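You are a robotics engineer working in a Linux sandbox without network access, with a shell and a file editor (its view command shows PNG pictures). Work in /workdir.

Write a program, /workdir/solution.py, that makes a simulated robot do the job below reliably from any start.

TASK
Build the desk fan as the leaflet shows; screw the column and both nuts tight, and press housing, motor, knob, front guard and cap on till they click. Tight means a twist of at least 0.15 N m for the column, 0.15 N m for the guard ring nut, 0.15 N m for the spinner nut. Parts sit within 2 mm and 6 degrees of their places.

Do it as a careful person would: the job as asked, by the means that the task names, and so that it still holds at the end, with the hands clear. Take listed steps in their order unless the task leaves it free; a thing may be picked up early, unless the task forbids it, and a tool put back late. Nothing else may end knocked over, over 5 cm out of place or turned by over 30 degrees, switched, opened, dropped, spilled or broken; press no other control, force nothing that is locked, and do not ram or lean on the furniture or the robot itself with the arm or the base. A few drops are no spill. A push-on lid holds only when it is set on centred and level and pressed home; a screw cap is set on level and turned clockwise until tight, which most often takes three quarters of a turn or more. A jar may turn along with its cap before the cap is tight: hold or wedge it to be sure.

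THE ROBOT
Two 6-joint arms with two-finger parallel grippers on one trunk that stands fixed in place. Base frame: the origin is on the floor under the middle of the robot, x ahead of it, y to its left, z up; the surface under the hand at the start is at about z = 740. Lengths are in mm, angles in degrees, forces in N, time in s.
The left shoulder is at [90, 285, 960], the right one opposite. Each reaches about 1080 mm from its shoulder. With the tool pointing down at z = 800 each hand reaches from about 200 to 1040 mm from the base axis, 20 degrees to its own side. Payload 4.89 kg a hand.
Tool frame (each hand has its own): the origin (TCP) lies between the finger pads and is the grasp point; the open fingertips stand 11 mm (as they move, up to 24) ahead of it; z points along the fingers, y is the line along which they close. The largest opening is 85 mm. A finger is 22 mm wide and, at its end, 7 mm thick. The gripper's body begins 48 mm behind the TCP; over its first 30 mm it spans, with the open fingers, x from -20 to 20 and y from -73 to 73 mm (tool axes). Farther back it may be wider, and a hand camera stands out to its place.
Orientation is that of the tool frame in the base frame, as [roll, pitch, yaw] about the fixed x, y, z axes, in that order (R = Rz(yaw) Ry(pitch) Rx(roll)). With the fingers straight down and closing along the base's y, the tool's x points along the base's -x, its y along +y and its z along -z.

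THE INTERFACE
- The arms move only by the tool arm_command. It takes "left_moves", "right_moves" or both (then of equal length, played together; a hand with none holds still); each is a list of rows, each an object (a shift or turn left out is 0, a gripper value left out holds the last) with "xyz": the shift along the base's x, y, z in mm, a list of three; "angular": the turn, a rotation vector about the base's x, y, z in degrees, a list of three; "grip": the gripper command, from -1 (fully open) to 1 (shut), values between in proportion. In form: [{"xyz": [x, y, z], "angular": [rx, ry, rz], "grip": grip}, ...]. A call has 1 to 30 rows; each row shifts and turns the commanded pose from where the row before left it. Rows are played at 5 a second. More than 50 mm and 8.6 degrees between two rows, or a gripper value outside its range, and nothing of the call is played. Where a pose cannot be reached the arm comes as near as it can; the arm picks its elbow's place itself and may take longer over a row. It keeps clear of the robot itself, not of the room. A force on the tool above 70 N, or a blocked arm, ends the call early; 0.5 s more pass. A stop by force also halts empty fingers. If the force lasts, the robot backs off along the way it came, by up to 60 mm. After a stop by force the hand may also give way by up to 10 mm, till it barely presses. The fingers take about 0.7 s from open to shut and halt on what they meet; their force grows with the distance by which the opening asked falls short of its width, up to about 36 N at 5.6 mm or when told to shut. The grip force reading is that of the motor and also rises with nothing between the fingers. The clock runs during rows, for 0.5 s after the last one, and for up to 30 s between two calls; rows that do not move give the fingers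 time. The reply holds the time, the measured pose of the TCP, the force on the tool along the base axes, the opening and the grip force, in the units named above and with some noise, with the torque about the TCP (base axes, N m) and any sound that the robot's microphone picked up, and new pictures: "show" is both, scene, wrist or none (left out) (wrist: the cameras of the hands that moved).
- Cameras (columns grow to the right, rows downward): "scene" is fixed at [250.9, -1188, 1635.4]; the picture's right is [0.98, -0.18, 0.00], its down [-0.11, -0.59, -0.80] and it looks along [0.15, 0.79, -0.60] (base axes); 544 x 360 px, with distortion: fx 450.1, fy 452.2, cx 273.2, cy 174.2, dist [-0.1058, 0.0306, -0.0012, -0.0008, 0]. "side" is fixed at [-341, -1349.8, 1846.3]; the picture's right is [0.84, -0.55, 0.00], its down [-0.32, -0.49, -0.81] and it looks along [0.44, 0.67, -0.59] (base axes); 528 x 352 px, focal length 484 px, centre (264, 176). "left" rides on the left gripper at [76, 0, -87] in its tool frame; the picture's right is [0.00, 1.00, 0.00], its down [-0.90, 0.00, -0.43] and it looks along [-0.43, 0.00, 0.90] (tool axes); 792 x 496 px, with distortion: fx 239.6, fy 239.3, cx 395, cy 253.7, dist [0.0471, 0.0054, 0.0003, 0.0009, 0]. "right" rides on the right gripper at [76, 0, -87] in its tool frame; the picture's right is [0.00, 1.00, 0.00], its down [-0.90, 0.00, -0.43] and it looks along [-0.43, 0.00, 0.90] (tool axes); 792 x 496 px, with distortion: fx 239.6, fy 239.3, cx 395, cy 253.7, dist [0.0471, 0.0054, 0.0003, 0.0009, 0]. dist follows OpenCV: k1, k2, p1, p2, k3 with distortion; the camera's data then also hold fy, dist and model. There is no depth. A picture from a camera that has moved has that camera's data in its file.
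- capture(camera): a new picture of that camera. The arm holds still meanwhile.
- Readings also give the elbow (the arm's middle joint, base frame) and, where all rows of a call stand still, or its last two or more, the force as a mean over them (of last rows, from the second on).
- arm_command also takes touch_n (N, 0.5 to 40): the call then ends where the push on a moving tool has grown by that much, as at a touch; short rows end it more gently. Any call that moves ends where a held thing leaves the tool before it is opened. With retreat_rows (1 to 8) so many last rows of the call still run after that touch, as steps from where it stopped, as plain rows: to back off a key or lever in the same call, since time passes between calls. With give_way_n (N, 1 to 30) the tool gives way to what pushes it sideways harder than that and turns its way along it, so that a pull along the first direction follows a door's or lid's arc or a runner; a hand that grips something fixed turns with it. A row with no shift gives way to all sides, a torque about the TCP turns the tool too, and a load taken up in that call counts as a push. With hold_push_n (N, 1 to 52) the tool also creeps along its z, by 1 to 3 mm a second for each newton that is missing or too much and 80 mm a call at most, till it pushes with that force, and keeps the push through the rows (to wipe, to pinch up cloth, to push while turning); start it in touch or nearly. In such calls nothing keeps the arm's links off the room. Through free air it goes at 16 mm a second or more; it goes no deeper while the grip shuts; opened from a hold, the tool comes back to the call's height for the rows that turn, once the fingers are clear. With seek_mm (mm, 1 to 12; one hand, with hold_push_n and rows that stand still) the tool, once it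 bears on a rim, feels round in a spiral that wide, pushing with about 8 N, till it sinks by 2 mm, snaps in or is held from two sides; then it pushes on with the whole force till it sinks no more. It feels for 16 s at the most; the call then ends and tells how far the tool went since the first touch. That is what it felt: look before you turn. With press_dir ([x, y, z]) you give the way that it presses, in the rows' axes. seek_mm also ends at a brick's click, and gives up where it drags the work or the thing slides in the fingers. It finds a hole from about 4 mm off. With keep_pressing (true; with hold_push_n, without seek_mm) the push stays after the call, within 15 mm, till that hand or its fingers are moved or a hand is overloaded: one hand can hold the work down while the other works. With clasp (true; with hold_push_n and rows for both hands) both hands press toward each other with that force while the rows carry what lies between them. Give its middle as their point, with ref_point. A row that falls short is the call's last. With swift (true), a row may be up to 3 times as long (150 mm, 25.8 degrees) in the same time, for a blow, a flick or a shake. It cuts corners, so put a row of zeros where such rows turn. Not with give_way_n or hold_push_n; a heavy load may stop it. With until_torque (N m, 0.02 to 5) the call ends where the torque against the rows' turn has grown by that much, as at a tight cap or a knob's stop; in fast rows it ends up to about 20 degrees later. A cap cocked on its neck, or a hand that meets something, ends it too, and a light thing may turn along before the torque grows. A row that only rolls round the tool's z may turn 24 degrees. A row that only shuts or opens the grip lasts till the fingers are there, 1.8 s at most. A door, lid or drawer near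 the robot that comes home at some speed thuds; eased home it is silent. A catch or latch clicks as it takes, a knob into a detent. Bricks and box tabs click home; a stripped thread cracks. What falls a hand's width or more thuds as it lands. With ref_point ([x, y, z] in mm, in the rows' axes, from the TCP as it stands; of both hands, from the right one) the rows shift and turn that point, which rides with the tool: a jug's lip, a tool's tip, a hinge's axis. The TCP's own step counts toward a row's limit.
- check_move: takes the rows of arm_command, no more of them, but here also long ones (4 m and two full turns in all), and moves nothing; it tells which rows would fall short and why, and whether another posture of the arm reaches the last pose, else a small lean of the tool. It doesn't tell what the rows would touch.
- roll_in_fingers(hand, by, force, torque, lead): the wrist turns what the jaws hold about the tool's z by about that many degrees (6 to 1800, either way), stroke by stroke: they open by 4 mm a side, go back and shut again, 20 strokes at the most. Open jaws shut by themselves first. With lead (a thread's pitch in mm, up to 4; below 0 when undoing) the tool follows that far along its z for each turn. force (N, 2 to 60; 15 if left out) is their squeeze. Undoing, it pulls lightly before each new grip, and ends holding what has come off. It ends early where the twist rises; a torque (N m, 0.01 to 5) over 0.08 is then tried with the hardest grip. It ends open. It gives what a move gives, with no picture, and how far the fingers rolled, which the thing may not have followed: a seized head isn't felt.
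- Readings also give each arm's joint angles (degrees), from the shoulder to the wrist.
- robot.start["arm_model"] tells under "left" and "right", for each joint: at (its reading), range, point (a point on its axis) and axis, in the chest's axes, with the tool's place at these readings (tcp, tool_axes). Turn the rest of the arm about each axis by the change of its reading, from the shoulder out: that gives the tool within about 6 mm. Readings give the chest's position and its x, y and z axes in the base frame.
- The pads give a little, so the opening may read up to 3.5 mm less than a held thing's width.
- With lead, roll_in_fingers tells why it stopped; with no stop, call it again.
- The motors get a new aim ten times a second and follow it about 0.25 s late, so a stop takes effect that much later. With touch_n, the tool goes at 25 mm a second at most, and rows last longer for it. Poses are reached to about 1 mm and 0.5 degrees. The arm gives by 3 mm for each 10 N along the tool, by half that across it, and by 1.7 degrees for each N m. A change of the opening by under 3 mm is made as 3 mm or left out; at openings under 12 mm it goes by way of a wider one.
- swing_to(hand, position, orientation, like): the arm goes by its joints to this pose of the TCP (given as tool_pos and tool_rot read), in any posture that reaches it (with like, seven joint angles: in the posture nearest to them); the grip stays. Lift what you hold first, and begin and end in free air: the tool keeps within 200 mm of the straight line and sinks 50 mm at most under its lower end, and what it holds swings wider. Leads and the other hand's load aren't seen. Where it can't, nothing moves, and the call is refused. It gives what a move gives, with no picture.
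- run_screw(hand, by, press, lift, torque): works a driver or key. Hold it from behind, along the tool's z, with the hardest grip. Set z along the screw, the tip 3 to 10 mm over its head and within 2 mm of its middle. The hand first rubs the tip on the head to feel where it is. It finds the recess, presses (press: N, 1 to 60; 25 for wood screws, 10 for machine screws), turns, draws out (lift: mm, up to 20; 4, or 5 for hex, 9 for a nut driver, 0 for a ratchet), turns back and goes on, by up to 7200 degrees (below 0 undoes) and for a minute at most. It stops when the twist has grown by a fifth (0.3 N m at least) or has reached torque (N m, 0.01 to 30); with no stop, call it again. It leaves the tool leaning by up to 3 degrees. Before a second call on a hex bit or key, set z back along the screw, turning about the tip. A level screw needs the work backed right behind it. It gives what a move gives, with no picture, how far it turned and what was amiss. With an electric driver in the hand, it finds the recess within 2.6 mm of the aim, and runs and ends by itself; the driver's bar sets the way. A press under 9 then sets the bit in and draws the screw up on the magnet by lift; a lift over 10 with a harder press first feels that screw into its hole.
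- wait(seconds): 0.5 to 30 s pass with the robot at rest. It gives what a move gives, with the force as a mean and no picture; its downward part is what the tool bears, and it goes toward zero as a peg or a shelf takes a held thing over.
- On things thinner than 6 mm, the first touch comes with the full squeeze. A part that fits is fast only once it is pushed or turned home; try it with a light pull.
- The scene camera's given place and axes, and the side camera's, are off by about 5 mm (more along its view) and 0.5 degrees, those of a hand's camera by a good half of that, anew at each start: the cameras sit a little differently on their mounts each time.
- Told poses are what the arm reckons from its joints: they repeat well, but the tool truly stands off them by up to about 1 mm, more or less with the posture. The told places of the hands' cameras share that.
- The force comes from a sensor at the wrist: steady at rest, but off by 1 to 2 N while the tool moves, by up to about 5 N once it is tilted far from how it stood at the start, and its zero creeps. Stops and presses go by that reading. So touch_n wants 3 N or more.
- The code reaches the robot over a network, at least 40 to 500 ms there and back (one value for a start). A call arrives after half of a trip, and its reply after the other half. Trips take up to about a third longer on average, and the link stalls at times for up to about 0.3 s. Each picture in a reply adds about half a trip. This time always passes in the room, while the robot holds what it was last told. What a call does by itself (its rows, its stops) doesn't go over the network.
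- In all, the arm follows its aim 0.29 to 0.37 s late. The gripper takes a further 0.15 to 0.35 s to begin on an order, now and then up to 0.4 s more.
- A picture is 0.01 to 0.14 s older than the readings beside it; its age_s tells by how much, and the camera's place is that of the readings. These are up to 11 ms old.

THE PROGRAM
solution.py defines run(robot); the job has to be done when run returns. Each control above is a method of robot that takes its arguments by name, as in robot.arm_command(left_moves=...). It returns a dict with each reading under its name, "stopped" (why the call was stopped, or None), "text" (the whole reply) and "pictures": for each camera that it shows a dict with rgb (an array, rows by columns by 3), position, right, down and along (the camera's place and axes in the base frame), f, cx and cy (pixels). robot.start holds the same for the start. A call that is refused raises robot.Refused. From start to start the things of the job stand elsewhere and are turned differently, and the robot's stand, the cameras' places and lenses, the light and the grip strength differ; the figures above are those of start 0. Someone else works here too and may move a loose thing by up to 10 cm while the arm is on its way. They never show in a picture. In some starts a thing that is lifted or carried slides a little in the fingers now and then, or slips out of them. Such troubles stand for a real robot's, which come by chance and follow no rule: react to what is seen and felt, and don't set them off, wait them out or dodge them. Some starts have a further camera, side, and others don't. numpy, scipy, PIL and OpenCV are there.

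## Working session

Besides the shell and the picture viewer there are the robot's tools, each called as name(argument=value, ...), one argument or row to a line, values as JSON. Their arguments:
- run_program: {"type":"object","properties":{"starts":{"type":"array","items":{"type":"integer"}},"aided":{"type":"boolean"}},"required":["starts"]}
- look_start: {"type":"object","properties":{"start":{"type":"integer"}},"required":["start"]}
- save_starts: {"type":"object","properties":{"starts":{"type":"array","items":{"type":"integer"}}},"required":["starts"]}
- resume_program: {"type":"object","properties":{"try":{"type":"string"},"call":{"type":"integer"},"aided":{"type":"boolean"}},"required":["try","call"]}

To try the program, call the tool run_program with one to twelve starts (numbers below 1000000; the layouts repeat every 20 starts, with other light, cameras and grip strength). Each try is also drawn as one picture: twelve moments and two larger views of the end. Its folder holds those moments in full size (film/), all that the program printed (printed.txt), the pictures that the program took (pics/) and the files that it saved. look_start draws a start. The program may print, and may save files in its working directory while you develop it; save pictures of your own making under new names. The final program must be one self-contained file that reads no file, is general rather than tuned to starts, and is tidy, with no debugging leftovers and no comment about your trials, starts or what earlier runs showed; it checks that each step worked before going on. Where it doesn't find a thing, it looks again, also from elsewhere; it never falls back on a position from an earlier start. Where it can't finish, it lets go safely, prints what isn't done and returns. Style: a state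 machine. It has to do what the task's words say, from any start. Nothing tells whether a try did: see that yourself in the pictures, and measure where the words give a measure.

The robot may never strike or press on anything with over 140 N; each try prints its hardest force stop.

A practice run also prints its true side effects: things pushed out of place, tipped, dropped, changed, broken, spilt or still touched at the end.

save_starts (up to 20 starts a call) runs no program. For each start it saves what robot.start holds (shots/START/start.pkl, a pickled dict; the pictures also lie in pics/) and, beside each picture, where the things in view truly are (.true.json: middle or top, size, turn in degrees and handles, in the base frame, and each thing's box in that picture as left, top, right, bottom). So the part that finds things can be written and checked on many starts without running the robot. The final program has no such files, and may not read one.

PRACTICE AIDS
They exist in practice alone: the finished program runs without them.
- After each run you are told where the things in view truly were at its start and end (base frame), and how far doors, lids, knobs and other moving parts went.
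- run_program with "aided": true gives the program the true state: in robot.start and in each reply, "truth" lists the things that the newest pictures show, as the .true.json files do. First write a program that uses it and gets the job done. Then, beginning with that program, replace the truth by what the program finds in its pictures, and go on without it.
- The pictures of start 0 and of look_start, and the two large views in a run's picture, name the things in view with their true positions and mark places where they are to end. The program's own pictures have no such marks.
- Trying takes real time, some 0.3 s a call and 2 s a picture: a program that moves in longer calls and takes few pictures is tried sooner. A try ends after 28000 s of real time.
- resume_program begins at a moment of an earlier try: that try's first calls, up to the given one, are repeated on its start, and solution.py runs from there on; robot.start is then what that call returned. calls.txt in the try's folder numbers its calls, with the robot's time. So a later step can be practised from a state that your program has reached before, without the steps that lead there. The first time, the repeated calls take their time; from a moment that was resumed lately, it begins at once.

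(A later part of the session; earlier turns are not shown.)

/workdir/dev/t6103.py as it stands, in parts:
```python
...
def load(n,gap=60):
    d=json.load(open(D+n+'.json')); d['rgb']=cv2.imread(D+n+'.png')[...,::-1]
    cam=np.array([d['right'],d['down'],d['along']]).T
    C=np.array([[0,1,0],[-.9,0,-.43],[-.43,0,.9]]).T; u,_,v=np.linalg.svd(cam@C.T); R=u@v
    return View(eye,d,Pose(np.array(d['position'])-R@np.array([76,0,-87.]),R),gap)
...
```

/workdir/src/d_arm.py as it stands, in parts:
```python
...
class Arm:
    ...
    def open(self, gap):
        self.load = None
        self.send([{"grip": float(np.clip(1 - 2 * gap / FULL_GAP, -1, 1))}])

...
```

run_program(
  starts=[8001,8104,8206,8309,8410,8512,8613,8715,8817,8918],
)

```text
start 8001: the program ran to its end; ended at 1143 s after 594 calls; force stops 0; side effects: none; picture: runs/088_start8001/film.png
truly, at the start (base frame, mm): desk fan base middle [701.0, 28.0, 769.0], turned -95.0 degrees; ballast weight middle [764.0, -129.0, 751.0], turned 37.0 degrees; ballast weight middle [642.0, 143.0, 751.0], turned 68.0 degrees; battery pack middle [678.0, 192.0, 751.0], turned 8.0 degrees; speed switch middle [901.0, 126.0, 759.0], turned -167.0 degrees; base cover middle [803.0, 183.0, 755.0], turned -94.0 degrees; rear guard middle [843.0, 384.0, 760.0], turned -101.0 degrees; propeller middle [870.0, -145.0, 752.0], turned 180.0 degrees; column middle [637.0, 376.0, 773.0], turned -112.0 degrees; speed knob middle [915.0, 58.0, 747.0], turned -88.0 degrees; motor housing middle [675.0, -122.0, 770.0], turned -69.0 degrees; desk fan motor middle [598.0, -94.0, 778.0], turned -62.0 degrees; guard ring nut middle [604.0, -258.0, 746.0], turned -97.0 degrees; spinner nut middle [641.0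, -328.0, 749.0], turned -133.0 degrees; front guard middle [782.0, -297.0, 767.0], turned -87.0 degrees; hub cap middle [902.0, -31.0, 747.0], turned -93.0 degrees
truly, at the end (base frame, mm): desk fan base middle [707.0, 30.0, 769.0], turned -94.0 degrees; ballast weight middle [704.0, -2.0, 755.0], turned -94.0 degrees; ballast weight middle [709.0, 62.0, 755.0], turned 86.0 degrees; battery pack middle [740.0, 27.0, 755.0], turned -94.0 degrees; speed switch middle [670.0, 33.0, 763.0], turned -4.0 degrees; base cover middle [706.0, 30.0, 769.0], turned -95.0 degrees; rear guard middle [707.0, 30.0, 904.0], turned -124.0 degrees; propeller middle [706.0, 28.0, 924.0], turned -173.0 degrees; column middle [707.0, 30.0, 817.0], turned -166.0 degrees; speed knob middle [670.0, 33.0, 782.0], turned -155.0 degrees; motor housing middle [707.0, 30.0, 869.0], turned -64.0 degrees; desk fan motor middle [707.0, 30.0, 910.0], turned -58.0 degrees; guard ring nut middle [707.0, 30.0, 893.0], turned -89.0 degrees; spinner nut middle [707.0, 30.0, 945.0], turned -128.0 degrees; front guard middle [707.0, 30.0, 945.0], turned -65.0 degrees; hub cap middle [707.0, 30.0, 970.0], turned -52.0 degrees
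the fan is built

start 8104: the program ran to its end; ended at 1319 s after 646 calls; force stops 0; side effects: none; picture: runs/088_start8104/film.png
truly, at the start (base frame, mm): desk fan base middle [637.0, -18.0, 769.0], turned -91.0 degrees; ballast weight middle [474.0, 297.0, 751.0], turned 77.0 degrees; ballast weight middle [530.0, 120.0, 751.0], turned 151.0 degrees; battery pack middle [604.0, 383.0, 751.0], turned 21.0 degrees; speed switch middle [539.0, 29.0, 759.0], turned 152.0 degrees; base cover middle [686.0, 142.0, 755.0], turned -98.0 degrees; rear guard middle [739.0, 364.0, 760.0], turned -71.0 degrees; propeller middle [750.0, -171.0, 752.0], turned 162.0 degrees; column middle [544.0, 350.0, 754.0], turned -96.0 degrees; speed knob middle [738.0, -31.0, 747.0], turned -96.0 degrees; motor housing middle [523.0, -150.0, 770.0], turned -142.0 degrees; desk fan motor middle [644.0, -216.0, 778.0], turned -111.0 degrees; guard ring nut middle [557.0, -288.0, 746.0], turned -74.0 degrees; spinner nut middle [476.0, -292.0, 749.0], turned -121.0 degrees; front guard middle [774.0, -370.0, 767.0], turned -147.0 degrees; hub cap middle [799.0, -33.0, 747.0], turned -80.0 degrees
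truly, at the end (base frame, mm): desk fan base middle [638.0, -14.0, 769.0], turned -86.0 degrees; ballast weight middle [640.0, -46.0, 755.0], turned -86.0 degrees; ballast weight middle [636.0, 17.0, 755.0], turned 94.0 degrees; battery pack middle [671.0, -12.0, 755.0], turned -86.0 degrees; speed switch middle [602.0, -16.0, 763.0], turned -87.0 degrees; base cover middle [638.0, -14.0, 769.0], turned -86.0 degrees; rear guard middle [639.0, -14.0, 904.0], turned -103.0 degrees; propeller middle [637.0, -15.0, 924.0], turned 157.0 degrees; column middle [638.0, -14.0, 817.0], turned 140.0 degrees; speed knob middle [602.0, -16.0, 782.0], turned -93.0 degrees; motor housing middle [638.0, -14.0, 869.0], turned -125.0 degrees; desk fan motor middle [638.0, -14.0, 910.0], turned -94.0 degrees; guard ring nut middle [638.0, -14.0, 893.0], turned -54.0 degrees; spinner nut middle [638.0, -14.0, 945.0], turned -132.0 degrees; front guard middle [639.0, -14.0, 945.0], turned -114.0 degrees; hub cap middle [639.0, -14.0, 970.0], turned -112.0 degrees
verify: the speed switch does not show in its seat
the front guard has been moved
the fan is built

start 8206: the program ran to its end; ended at 1310 s after 622 calls; force stops 0; side effects: none; picture: runs/088_start8206/film.png
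truly, at the start (base frame, mm): desk fan base middle [718.0, -30.0, 769.0], turned -86.0 degrees; ballast weight middle [573.0, -5.0, 751.0], turned 53.0 degrees; ballast weight middle [643.0, 144.0, 751.0], turned 36.0 degrees; battery pack middle [666.0, 69.0, 751.0], turned -4.0 degrees; speed switch middle [636.0, 301.0, 759.0], turned -144.0 degrees; base cover middle [813.0, 152.0, 755.0], turned -71.0 degrees; rear guard middle [818.0, 344.0, 760.0], turned -86.0 degrees; propeller middle [816.0, -213.0, 752.0], turned 98.0 degrees; column middle [626.0, 235.0, 773.0], turned -50.0 degrees; speed knob middle [866.0, -12.0, 747.0], turned -53.0 degrees; motor housing middle [598.0, -82.0, 770.0], turned -108.0 degrees; desk fan motor middle [576.0, -218.0, 754.0], turned -69.0 degrees; guard ring nut middle [650.0, -258.0, 746.0], turned -115.0 degrees; spinner nut middle [653.0, -362.0, 749.0], turned -68.0 degrees; front guard middle [834.0, -391.0, 767.0], turned -95.0 degrees; hub cap middle [836.0, -101.0, 747.0], turned -68.0 degrees
truly, at the end (base frame, mm): desk fan base middle [726.0, -29.0, 769.0], turned -77.0 degrees; ballast weight middle [734.0, -59.0, 755.0], turned 103.0 degrees; battery pack middle [758.0, -21.0, 755.0], turned -77.0 degrees; speed switch middle [692.0, -36.0, 763.0], turned 13.0 degrees; base cover middle [727.0, -28.0, 769.0], turned -76.0 degrees; rear guard middle [727.0, -29.0, 904.0], turned -107.0 degrees; propeller middle [725.0, -28.0, 924.0], turned 101.0 degrees; column middle [726.0, -29.0, 817.0], turned -89.0 degrees; speed knob middle [692.0, -36.0, 782.0], turned 6.0 degrees; motor housing middle [726.0, -29.0, 869.0], turned -96.0 degrees; desk fan motor middle [726.0, -29.0, 910.0], turned 159.0 degrees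; guard ring nut middle [726.0, -29.0, 893.0], turned -114.0 degrees; spinner nut middle [726.0, -29.0, 945.0], turned -93.0 degrees; front guard middle [727.0, -29.0, 945.0], turned -74.0 degrees; hub cap middle [727.0, -29.0, 970.0], turned -21.0 degrees
inspect: the ballast weight is not where it was
the fan is built

start 8309: the program ran to its end; ended at 1492 s after 636 calls; force stops 0; side effects: none; picture: runs/088_start8309/film.png
truly, at the start (base frame, mm): desk fan base middle [580.0, 12.0, 769.0], turned 155.0 degrees; ballast weight middle [722.0, -59.0, 751.0], turned 14.0 degrees; ballast weight middle [753.0, 2.0, 751.0], turned -90.0 degrees; battery pack middle [640.0, 176.0, 751.0], turned -145.0 degrees; speed switch middle [690.0, 336.0, 759.0], turned 14.0 degrees; base cover middle [828.0, 127.0, 755.0], turned 66.0 degrees; rear guard middle [895.0, 345.0, 760.0], turned -73.0 degrees; propeller middle [850.0, -177.0, 752.0], turned 10.0 degrees; column middle [755.0, 371.0, 754.0], turned -110.0 degrees; speed knob middle [895.0, -16.0, 747.0], turned -155.0 degrees; motor housing middle [628.0, -131.0, 770.0], turned -93.0 degrees; desk fan motor middle [654.0, -228.0, 754.0], turned -151.0 degrees; guard ring nut middle [625.0, -310.0, 746.0], turned -83.0 degrees; spinner nut middle [578.0, -248.0, 749.0], turned -44.0 degrees; front guard middle [861.0, -372.0, 767.0], turned -66.0 degrees; hub cap middle [881.0, -73.0, 747.0], turned 96.0 degrees
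truly, at the end (base frame, mm): desk fan base middle [583.0, 14.0, 769.0], turned 167.0 degrees; ballast weight middle [552.0, 22.0, 755.0], turned 167.0 degrees; ballast weight middle [614.0, 6.0, 755.0], turned 167.0 degrees; battery pack middle [576.0, -18.0, 755.0], turned -14.0 degrees; speed switch middle [591.0, 49.0, 763.0], turned 77.0 degrees; base cover middle [583.0, 14.0, 769.0], turned 166.0 degrees; rear guard middle [583.0, 14.0, 904.0], turned -103.0 degrees; propeller middle [584.0, 16.0, 924.0], turned 14.0 degrees; column middle [583.0, 14.0, 817.0], turned 123.0 degrees; speed knob middle [591.0, 49.0, 782.0], turned -165.0 degrees; motor housing middle [583.0, 14.0, 869.0], turned -75.0 degrees; desk fan motor middle [583.0, 14.0, 910.0], turned 148.0 degrees; guard ring nut middle [583.0, 14.0, 893.0], turned -74.0 degrees; spinner nut middle [583.0, 14.0, 945.0], turned -63.0 degrees; front guard middle [583.0, 14.0, 945.0], turned -36.0 degrees; hub cap middle [583.0, 14.0, 970.0], turned 110.0 degrees
the base cover has been moved
the fan is built

start 8410: the program ran to its end; ended at 1446 s after 611 calls; force stops 0; side effects: none; picture: runs/088_start8410/film.png
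truly, at the start (base frame, mm): desk fan base middle [699.0, -8.0, 769.0], turned -88.0 degrees; ballast weight middle [587.0, 56.0, 751.0], turned -63.0 degrees; ballast weight middle [685.0, 455.0, 751.0], turned 62.0 degrees; battery pack middle [545.0, 131.0, 751.0], turned -72.0 degrees; speed switch middle [594.0, 385.0, 759.0], turned -135.0 degrees; base cover middle [738.0, 151.0, 755.0], turned -75.0 degrees; rear guard middle [765.0, 320.0, 760.0], turned -90.0 degrees; propeller middle [807.0, -169.0, 752.0], turned -104.0 degrees; column middle [616.0, 316.0, 754.0], turned -171.0 degrees; speed knob middle [850.0, 13.0, 747.0], turned -62.0 degrees; motor housing middle [628.0, -175.0, 770.0], turned -137.0 degrees; desk fan motor middle [701.0, -128.0, 778.0], turned -67.0 degrees; guard ring nut middle [609.0, -295.0, 746.0], turned -180.0 degrees; spinner nut middle [592.0, -371.0, 749.0], turned -76.0 degrees; front guard middle [808.0, -373.0, 767.0], turned -53.0 degrees; hub cap middle [841.0, -50.0, 747.0], turned -85.0 degrees
truly, at the end (base frame, mm): desk fan base middle [702.0, -9.0, 769.0], turned -83.0 degrees; ballast weight middle [705.0, -41.0, 755.0], turned 97.0 degrees; ballast weight middle [698.0, 23.0, 755.0], turned 96.0 degrees; battery pack middle [735.0, -5.0, 755.0], turned -84.0 degrees; speed switch middle [665.0, -13.0, 763.0], turned 6.0 degrees; base cover middle [702.0, -9.0, 769.0], turned -83.0 degrees; rear guard middle [701.0, -9.0, 904.0], turned -124.0 degrees; propeller middle [703.0, -10.0, 924.0], turned -110.0 degrees; column middle [702.0, -9.0, 817.0], turned -144.0 degrees; speed knob middle [665.0, -13.0, 782.0], turned -56.0 degrees; motor housing middle [702.0, -9.0, 869.0], turned -119.0 degrees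; desk fan motor middle [702.0, -9.0, 910.0], turned -53.0 degrees; guard ring nut middle [702.0, -9.0, 893.0], turned -162.0 degrees; spinner nut middle [702.0, -9.0, 945.0], turned -96.0 degrees; front guard middle [701.0, -9.0, 945.0], turned -24.0 degrees; hub cap middle [701.0, -9.0, 970.0], turned -47.0 degrees
the fan is built

start 8512: the program ran to its end; ended at 1499 s after 727 calls; force stops 0; side effects: none; picture: runs/088_start8512/film.png
truly, at the start (base frame, mm): desk fan base middle [598.0, 48.0, 769.0], turned -3.0 degrees; ballast weight middle [570.0, 209.0, 751.0], turned 95.0 degrees; ballast weight middle [517.0, 308.0, 751.0], turned -73.0 degrees; battery pack middle [621.0, 343.0, 751.0], turned -75.0 degrees; speed switch middle [494.0, 79.0, 759.0], turned 150.0 degrees; base cover middle [762.0, 143.0, 755.0], turned -168.0 degrees; rear guard middle [758.0, 357.0, 760.0], turned -103.0 degrees; propeller middle [702.0, -192.0, 752.0], turned 138.0 degrees; column middle [513.0, 376.0, 773.0], turned -111.0 degrees; speed knob middle [693.0, -1.0, 747.0], turned -102.0 degrees; motor housing middle [538.0, -150.0, 770.0], turned 95.0 degrees; desk fan motor middle [534.0, -255.0, 778.0], turned -109.0 degrees; guard ring nut middle [540.0, -337.0, 746.0], turned -74.0 degrees; spinner nut middle [459.0, -270.0, 749.0], turned -99.0 degrees; front guard middle [761.0, -381.0, 767.0], turned -107.0 degrees; hub cap middle [786.0, -62.0, 747.0], turned 60.0 degrees
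truly, at the end (base frame, mm): desk fan base middle [599.0, 53.0, 769.0], turned -4.0 degrees; ballast weight middle [631.0, 52.0, 755.0], turned -4.0 degrees; ballast weight middle [567.0, 56.0, 755.0], turned -3.0 degrees; battery pack middle [601.0, 86.0, 755.0], turned -4.0 degrees; speed switch middle [596.0, 18.0, 763.0], turned -4.0 degrees; base cover middle [599.0, 54.0, 769.0], turned -2.0 degrees; rear guard middle [598.0, 54.0, 904.0], turned -132.0 degrees; propeller middle [597.0, 53.0, 924.0], turned 139.0 degrees; column middle [599.0, 53.0, 817.0], turned -162.0 degrees; speed knob middle [596.0, 18.0, 782.0], turned -30.0 degrees; motor housing middle [599.0, 53.0, 869.0], turned 104.0 degrees; desk fan motor middle [599.0, 53.0, 910.0], turned -86.0 degrees; guard ring nut middle [599.0, 53.0, 893.0], turned -53.0 degrees; spinner nut middle [599.0, 53.0, 945.0], turned -104.0 degrees; front guard middle [598.0, 54.0, 945.0], turned -62.0 degrees; hub cap middle [598.0, 54.0, 970.0], turned 75.0 degrees
carry: the rear guard slipped out of the fingers
carry: the rear guard slipped out of the fingers
insert: the rear guard does not go into its seat
insert: the rear guard does not go into its seat
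the fan is built

start 8613: the program ran to its end; ended at 1198 s after 576 calls; force stops 0; side effects: none; picture: runs/088_start8613/film.png
truly, at the start (base frame, mm): desk fan base middle [653.0, 106.0, 769.0], turned -158.0 degrees; ballast weight middle [645.0, 453.0, 751.0], turned 120.0 degrees; ballast weight middle [798.0, 435.0, 751.0], turned 119.0 degrees; battery pack middle [738.0, -110.0, 751.0], turned -19.0 degrees; speed switch middle [598.0, 219.0, 759.0], turned -43.0 degrees; base cover middle [843.0, 139.0, 755.0], turned 104.0 degrees; rear guard middle [786.0, 313.0, 760.0], turned -88.0 degrees; propeller middle [835.0, -223.0, 752.0], turned -86.0 degrees; column middle [579.0, 372.0, 773.0], turned -100.0 degrees; speed knob middle [836.0, -41.0, 747.0], turned -56.0 degrees; motor housing middle [622.0, -38.0, 770.0], turned -87.0 degrees; desk fan motor middle [662.0, -244.0, 778.0], turned -91.0 degrees; guard ring nut middle [720.0, -254.0, 746.0], turned -8.0 degrees; spinner nut middle [661.0, -430.0, 749.0], turned -78.0 degrees; front guard middle [798.0, -381.0, 767.0], turned -92.0 degrees; hub cap middle [842.0, -103.0, 747.0], turned -100.0 degrees
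truly, at the end (base frame, mm): desk fan base middle [651.0, 106.0, 769.0], turned -154.0 degrees; ballast weight middle [623.0, 92.0, 755.0], turned -154.0 degrees; ballast weight middle [680.0, 120.0, 755.0], turned -154.0 degrees; battery pack middle [665.0, 77.0, 755.0], turned -154.0 degrees; speed switch middle [635.0, 139.0, 763.0], turned 26.0 degrees; base cover middle [651.0, 106.0, 769.0], turned -153.0 degrees; rear guard middle [650.0, 106.0, 904.0], turned -113.0 degrees; propeller middle [653.0, 106.0, 924.0], turned -78.0 degrees; column middle [651.0, 106.0, 817.0], turned -141.0 degrees; speed knob middle [635.0, 139.0, 782.0], turned -75.0 degrees; motor housing middle [651.0, 106.0, 869.0], turned -81.0 degrees; desk fan motor middle [651.0, 106.0, 910.0], turned -71.0 degrees; guard ring nut middle [651.0, 106.0, 893.0], turned -4.0 degrees; spinner nut middle [651.0, 106.0, 945.0], turned -74.0 degrees; front guard middle [650.0, 106.0, 945.0], turned -53.0 degrees; hub cap middle [650.0, 106.0, 970.0], turned -78.0 degrees
the fan is built

start 8715: the program ran to its end; ended at 1434 s after 682 calls; force stops 0; side effects: none; picture: runs/088_start8715/film.png
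truly, at the start (base frame, mm): desk fan base middle [407.0, -36.0, 769.0], turned -92.0 degrees; ballast weight middle [284.0, 75.0, 751.0], turned 154.0 degrees; ballast weight middle [405.0, 75.0, 751.0], turned -11.0 degrees; battery pack middle [349.0, 214.0, 751.0], turned 177.0 degrees; speed switch middle [274.0, 362.0, 759.0], turned -110.0 degrees; base cover middle [524.0, 123.0, 755.0], turned -171.0 degrees; rear guard middle [577.0, 323.0, 760.0], turned -87.0 degrees; propeller middle [537.0, -196.0, 752.0], turned 119.0 degrees; column middle [387.0, 303.0, 754.0], turned -160.0 degrees; speed knob middle [517.0, 13.0, 747.0], turned -139.0 degrees; motor housing middle [279.0, -123.0, 770.0], turned -75.0 degrees; desk fan motor middle [347.0, -208.0, 778.0], turned -124.0 degrees; guard ring nut middle [333.0, -290.0, 746.0], turned -95.0 degrees; spinner nut middle [309.0, -355.0, 749.0], turned -83.0 degrees; front guard middle [491.0, -398.0, 767.0], turned -81.0 degrees; hub cap middle [572.0, -70.0, 747.0], turned -93.0 degrees
truly, at the end (base frame, mm): desk fan base middle [411.0, -33.0, 769.0], turned -86.0 degrees; ballast weight middle [413.0, -64.0, 755.0], turned -86.0 degrees; ballast weight middle [409.0, -1.0, 755.0], turned -86.0 degrees; battery pack middle [444.0, -30.0, 755.0], turned 95.0 degrees; speed switch middle [375.0, -36.0, 763.0], turned -176.0 degrees; base cover middle [411.0, -32.0, 769.0], turned -85.0 degrees; rear guard middle [411.0, -33.0, 904.0], turned -131.0 degrees; propeller middle [410.0, -33.0, 924.0], turned 115.0 degrees; column middle [411.0, -33.0, 817.0], turned -100.0 degrees; speed knob middle [375.0, -36.0, 782.0], turned 167.0 degrees; motor housing middle [411.0, -33.0, 869.0], turned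 -76.0 degrees; desk fan motor middle [411.0, -33.0, 910.0], turned -111.0 degrees; guard ring nut middle [411.0, -33.0, 893.0], turned -80.0 degrees; spinner nut middle [411.0, -33.0, 945.0], turned -86.0 degrees; front guard middle [411.0, -33.0, 945.0], turned -36.0 degrees; hub cap middle [411.0, -33.0, 970.0], turned -98.0 degrees
the fan is built

start 8817: the program ran to its end; ended at 1267 s after 636 calls; force stops 0; side effects: none; picture: runs/088_start8817/film.png
truly, at the start (base frame, mm): desk fan base middle [675.0, -11.0, 769.0], turned -77.0 degrees; ballast weight middle [532.0, -22.0, 751.0], turned 90.0 degrees; ballast weight middle [532.0, 199.0, 751.0], turned -69.0 degrees; battery pack middle [544.0, 362.0, 751.0], turned 47.0 degrees; speed switch middle [630.0, 301.0, 759.0], turned -152.0 degrees; base cover middle [741.0, 159.0, 755.0], turned -91.0 degrees; rear guard middle [826.0, 354.0, 760.0], turned -66.0 degrees; propeller middle [721.0, -178.0, 752.0], turned -30.0 degrees; column middle [606.0, 358.0, 773.0], turned -53.0 degrees; speed knob middle [780.0, 38.0, 747.0], turned 114.0 degrees; motor housing middle [540.0, -98.0, 770.0], turned -113.0 degrees; desk fan motor middle [591.0, -232.0, 754.0], turned 138.0 degrees; guard ring nut middle [551.0, -331.0, 746.0], turned -83.0 degrees; spinner nut middle [601.0, -407.0, 749.0], turned -114.0 degrees; front guard middle [765.0, -364.0, 767.0], turned -91.0 degrees; hub cap middle [861.0, -25.0, 747.0], turned -80.0 degrees
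truly, at the end (base frame, mm): desk fan base middle [680.0, -14.0, 769.0], turned -70.0 degrees; ballast weight middle [691.0, -44.0, 755.0], turned -70.0 degrees; battery pack middle [711.0, -3.0, 755.0], turned -70.0 degrees; base cover middle [680.0, -14.0, 769.0], turned -70.0 degrees; rear guard middle [680.0, -14.0, 904.0], turned -93.0 degrees; propeller middle [681.0, -13.0, 924.0], turned -36.0 degrees; column middle [680.0, -14.0, 817.0], turned -103.0 degrees; speed knob middle [646.0, -26.0, 782.0], turned 117.0 degrees; motor housing middle [680.0, -14.0, 869.0], turned -116.0 degrees; desk fan motor middle [680.0, -14.0, 910.0], turned -113.0 degrees; guard ring nut middle [680.0, -14.0, 893.0], turned -81.0 degrees; spinner nut middle [680.0, -14.0, 945.0], turned -132.0 degrees; front guard middle [680.0, -14.0, 945.0], turned -60.0 degrees; hub cap middle [680.0, -14.0, 970.0], turned -44.0 degrees
verify: the speed switch does not show in its seat
pick: the fingers did not close on the motor housing
the fan is built

start 8918: the program ran to its end; ended at 1710 s after 786 calls; force stops 0; side effects: none; picture: runs/088_start8918/film.png
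truly, at the start (base frame, mm): desk fan base middle [542.0, 57.0, 769.0], turned -47.0 degrees; ballast weight middle [545.0, 201.0, 751.0], turned -77.0 degrees; ballast weight middle [579.0, 261.0, 751.0], turned 21.0 degrees; battery pack middle [524.0, 267.0, 751.0], turned 179.0 degrees; speed switch middle [603.0, 457.0, 759.0], turned 26.0 degrees; base cover middle [725.0, 129.0, 755.0], turned -85.0 degrees; rear guard middle [731.0, 321.0, 760.0], turned 5.0 degrees; propeller middle [704.0, -156.0, 752.0], turned 101.0 degrees; column middle [550.0, 388.0, 754.0], turned 81.0 degrees; speed knob middle [712.0, -28.0, 747.0], turned -101.0 degrees; motor housing middle [536.0, -90.0, 770.0], turned 178.0 degrees; desk fan motor middle [572.0, -222.0, 754.0], turned -84.0 degrees; guard ring nut middle [481.0, -246.0, 746.0], turned -76.0 degrees; spinner nut middle [550.0, -324.0, 749.0], turned 171.0 degrees; front guard middle [754.0, -369.0, 767.0], turned -78.0 degrees; hub cap middle [784.0, -23.0, 747.0], turned -169.0 degrees
truly, at the end (base frame, mm): desk fan base middle [546.0, 62.0, 769.0], turned -37.0 degrees; ballast weight middle [571.0, 43.0, 755.0], turned -37.0 degrees; ballast weight middle [520.0, 82.0, 755.0], turned 143.0 degrees; battery pack middle [565.0, 88.0, 755.0], turned 143.0 degrees; speed switch middle [524.0, 34.0, 763.0], turned 53.0 degrees; base cover middle [545.0, 62.0, 769.0], turned -37.0 degrees; rear guard middle [546.0, 62.0, 904.0], turned -12.0 degrees; propeller middle [544.0, 62.0, 924.0], turned 115.0 degrees; column middle [546.0, 62.0, 817.0], turned 116.0 degrees; speed knob middle [524.0, 34.0, 782.0], turned -65.0 degrees; motor housing middle [546.0, 62.0, 869.0], turned -165.0 degrees; desk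 fan motor middle [546.0, 62.0, 910.0], turned 115.0 degrees; guard ring nut middle [546.0, 62.0, 893.0], turned -53.0 degrees; spinner nut middle [545.0, 62.0, 945.0], turned -171.0 degrees; front guard middle [546.0, 62.0, 945.0], turned -34.0 degrees; hub cap middle [546.0, 62.0, 970.0], turned -154.0 degrees
carry: the ballast weight slipped out of the fingers
carry: the rear guard slipped out of the fingers
insert: the rear guard does not go into its seat
the fan is built
```

```bash
cd /workdir && cmp solution.py dev/final_v7.py && echo same; for s in 8206 8817 8512; do echo "== $s"; ls runs/088_start$s; ls runs/088_start$s/film; cat runs/088_start$s/printed.txt; ls runs/088_start$s/pics | wc -l; done
```

```text
same
== 8206
calls.txt
film
film.png
pics
printed.txt
solution.py
00_0s.png
01_34s.png
02_88s.png
03_164s.png
04_241s.png
05_340s.png
06_423s.png
07_586s.png
08_812s.png
09_1000s.png
10_1174s.png
11_1310s.png
inspect: the ballast weight is not where it was
the fan is built
250
== 8817
calls.txt
film
film.png
pics
printed.txt
solution.py
00_0s.png
01_32s.png
02_92s.png
03_149s.png
04_219s.png
05_306s.png
06_423s.png
07_591s.png
08_812s.png
09_951s.png
10_1112s.png
11_1267s.png
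verify: the speed switch does not show in its seat
pick: the fingers did not close on the motor housing
the fan is built
260
== 8512
calls.txt
film
film.png
pics
printed.txt
solution.py
00_0s.png
01_34s.png
02_102s.png
03_155s.png
04_222s.png
05_348s.png
06_493s.png
07_780s.png
08_914s.png
09_1071s.png
10_1319s.png
11_1499s.png
carry: the rear guard slipped out of the fingers
carry: the rear guard slipped out of the fingers
insert: the rear guard does not go into its seat
insert: the rear guard does not go into its seat
the fan is built
348
```

View /workdir/runs/088_start8817/film.png

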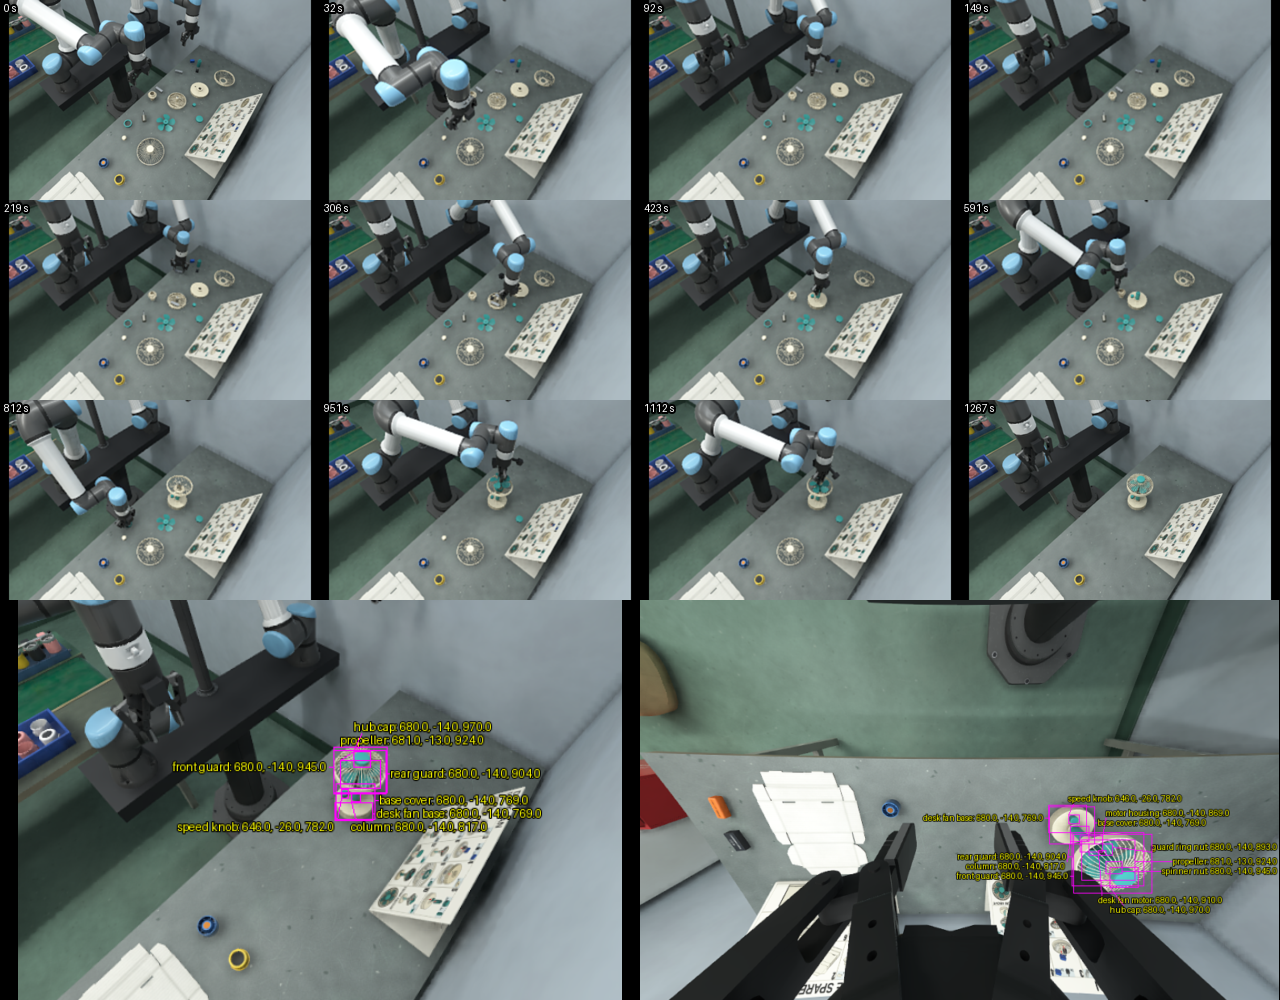

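View /workdir/runs/088_start8206/film.png

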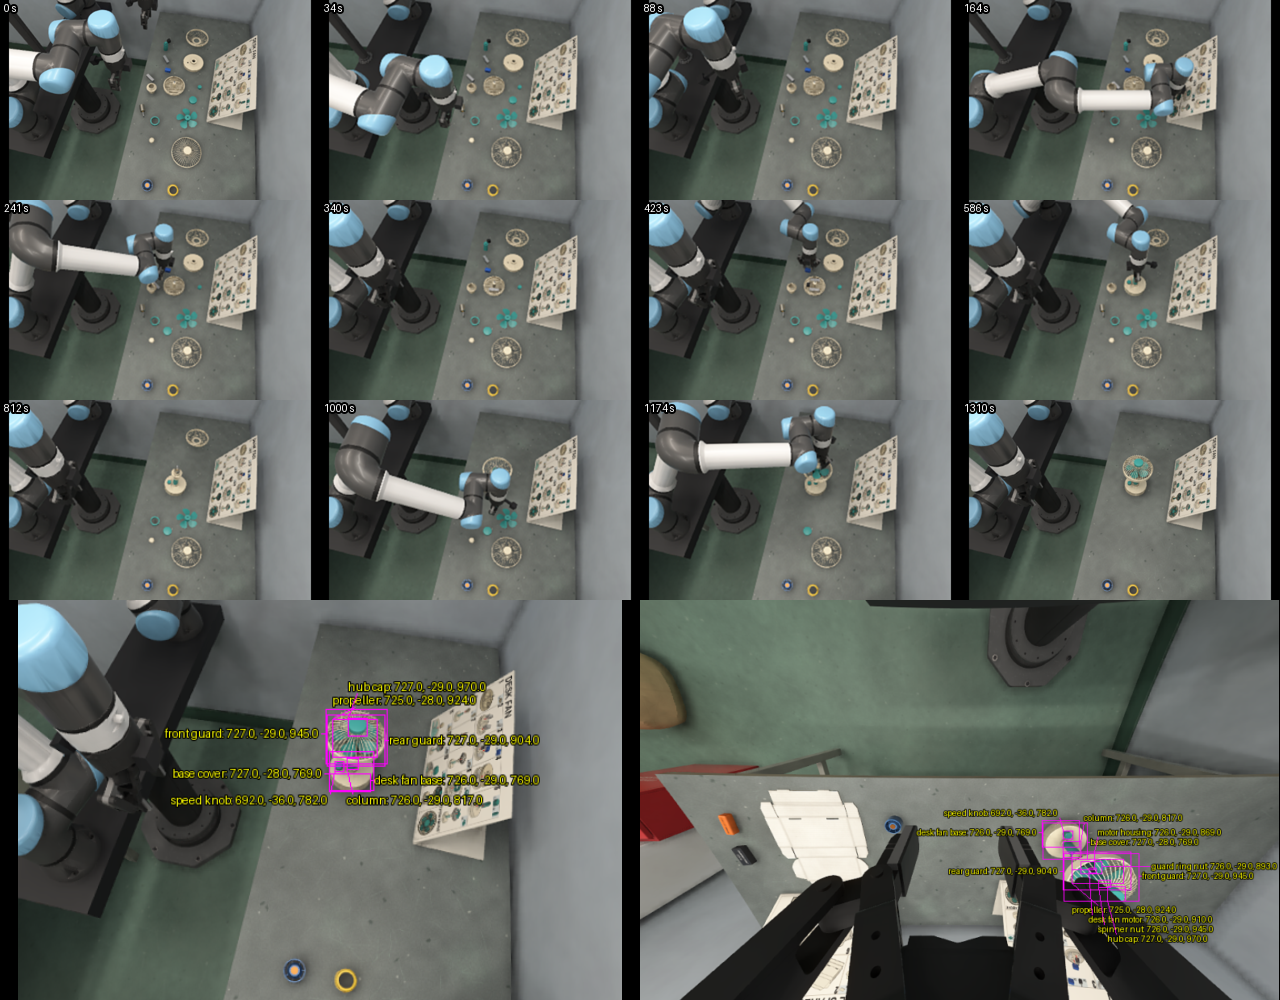

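```bash
cd /workdir && head -5 runs/088_start8817/calls.txt | cut -c1-200; ls runs/088_start8817/pics | grep png | tr '\n' ' ' | cut -c1-2500; echo; cat runs/088_start8817/pics/$(ls runs/088_start8817/pics | grep json | sed -n 30p) | cut -c1-600
```

```text
1 1.1 s arm_command
2 2.3 s arm_command
3 4.2 s arm_command
4 5.2 s arm_command
5 6.6 s arm_command
000_left.png 000_right.png 000_scene.png 000_side.png 007_left.png 009_left.png 012_left.png 014_left.png 017_left.png 019_left.png 025_right.png 027_right.png 030_right.png 032_right.png 035_right.png 037_right.png 040_right.png 042_right.png 045_right.png 047_right.png 050_right.png 052_right.png 059_left.png 062_left.png 064_left.png 067_left.png 069_left.png 072_left.png 077_right.png 081_right.png 089_right.png 093_right.png 101_right.png 106_left.png 108_left.png 114_left.png 117_left.png 126_left.png 129_left.png 134_left.png 137_left.png 147_left.png 154_left.png 156_left.png 158_left.png 161_left.png 163_left.png 168_left.png 170_left.png 177_left.png 180_left.png 185_left.png 189_left.png 191_left.png 196_left.png 200_left.png 205_left.png 208_left.png 213_left.png 216_left.png 231_left.png 234_left.png 239_left.png 242_left.png 248_left.png 301_left.png 306_right.png 308_right.png 319_right.png 321_right.png 323_right.png 325_right.png 327_right.png 330_right.png 332_right.png 335_right.png 337_right.png 339_right.png 342_right.png 344_right.png 348_right.png 350_right.png 365_right.png 368_right.png 370_right.png 372_right.png 374_right.png 377_right.png 388_right.png 390_right.png 393_right.png 395_right.png 397_right.png 400_right.png 404_right.png 406_right.png 420_right.png 424_left.png 426_left.png 430_left.png 434_left.png 443_left.png 447_right.png 449_right.png 456_right.png 460_right.png 511_right.png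 517_right.png 521_right.png 523_right.png 530_right.png 536_right.png 539_right.png 543_right.png 545_right.png 619_right.png 622_right.png 626_right.png 629_right.png 644_right.png 647_right.png 657_right.png 659_right.png 661_right.png 663_right.png 665_right.png 668_right.png 673_right.png 675_right.png 689_right.png 

{"position": [529.9, -24.1, 905.4], "right": [-1.0, 0.0014, -0.0056], "down": [-0.0012, 0.9024, 0.4309], "along": [0.0057, 0.4309, -0.9024], "f": 239.6, "cx": 395.0, "cy": 253.7, "fy": 239.3, "dist": [0.0471, 0.0054, 0.0003, 0.0009, 0], "model": "radial", "age_s": 0.036}
```

```bash
cd /workdir && cat > dev/closeups.py <<'E'
import sys, glob, json, numpy as np, cv2
def sheet(run, xy, lo, hi, n=8):
    tiles=[]
    for p in sorted(glob.glob(run+'/pics/*.png')):
        k=int(p.split('/')[-1].split('_')[0])
        if not lo<=k<=hi or 'scene' in p or 'side' in p: continue
        c=json.load(open(p[:-4]+'.json'))
        d=np.array([*xy,760.])-c['position']
        z=d@c['along']
        if z<60 or z>260: continue
        u=c['cx']+c['f']*(d@c['right'])/z; v=c['cy']+c['f']*(d@c['down'])/z
        r=int(c['f']*75/z)
        if not(r*.6<u<792-r*.6 and r*.6<v<496-r*.6): continue
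        im=cv2.getRectSubPix(cv2.imread(p),(2*r,2*r),(float(u),float(v)))
        im=cv2.resize(im,(240,240),interpolation=cv2.INTER_CUBIC)
        cv2.putText(im,p.split('/')[-1][:-4],(3,14),0,.5,(0,255,255),1)
        tiles.append(im)
    return tiles
rows=[]
for run,xy,lo,hi in (('runs/088_start8817',(675,-11),160,235),('runs/088_start8206',(718,-30),160,260)):
    t=sheet(run,xy,lo,hi)[:10]
    t+= [np.zeros((240,240,3),np.uint8)]*(10-len(t))
    rows+= [np.hstack(t[:5]),np.hstack(t[5:])]
cv2.imwrite('dev/closeups_088.png',np.vstack(rows))
E
python3 dev/closeups.py
```

```text
(no output)
```

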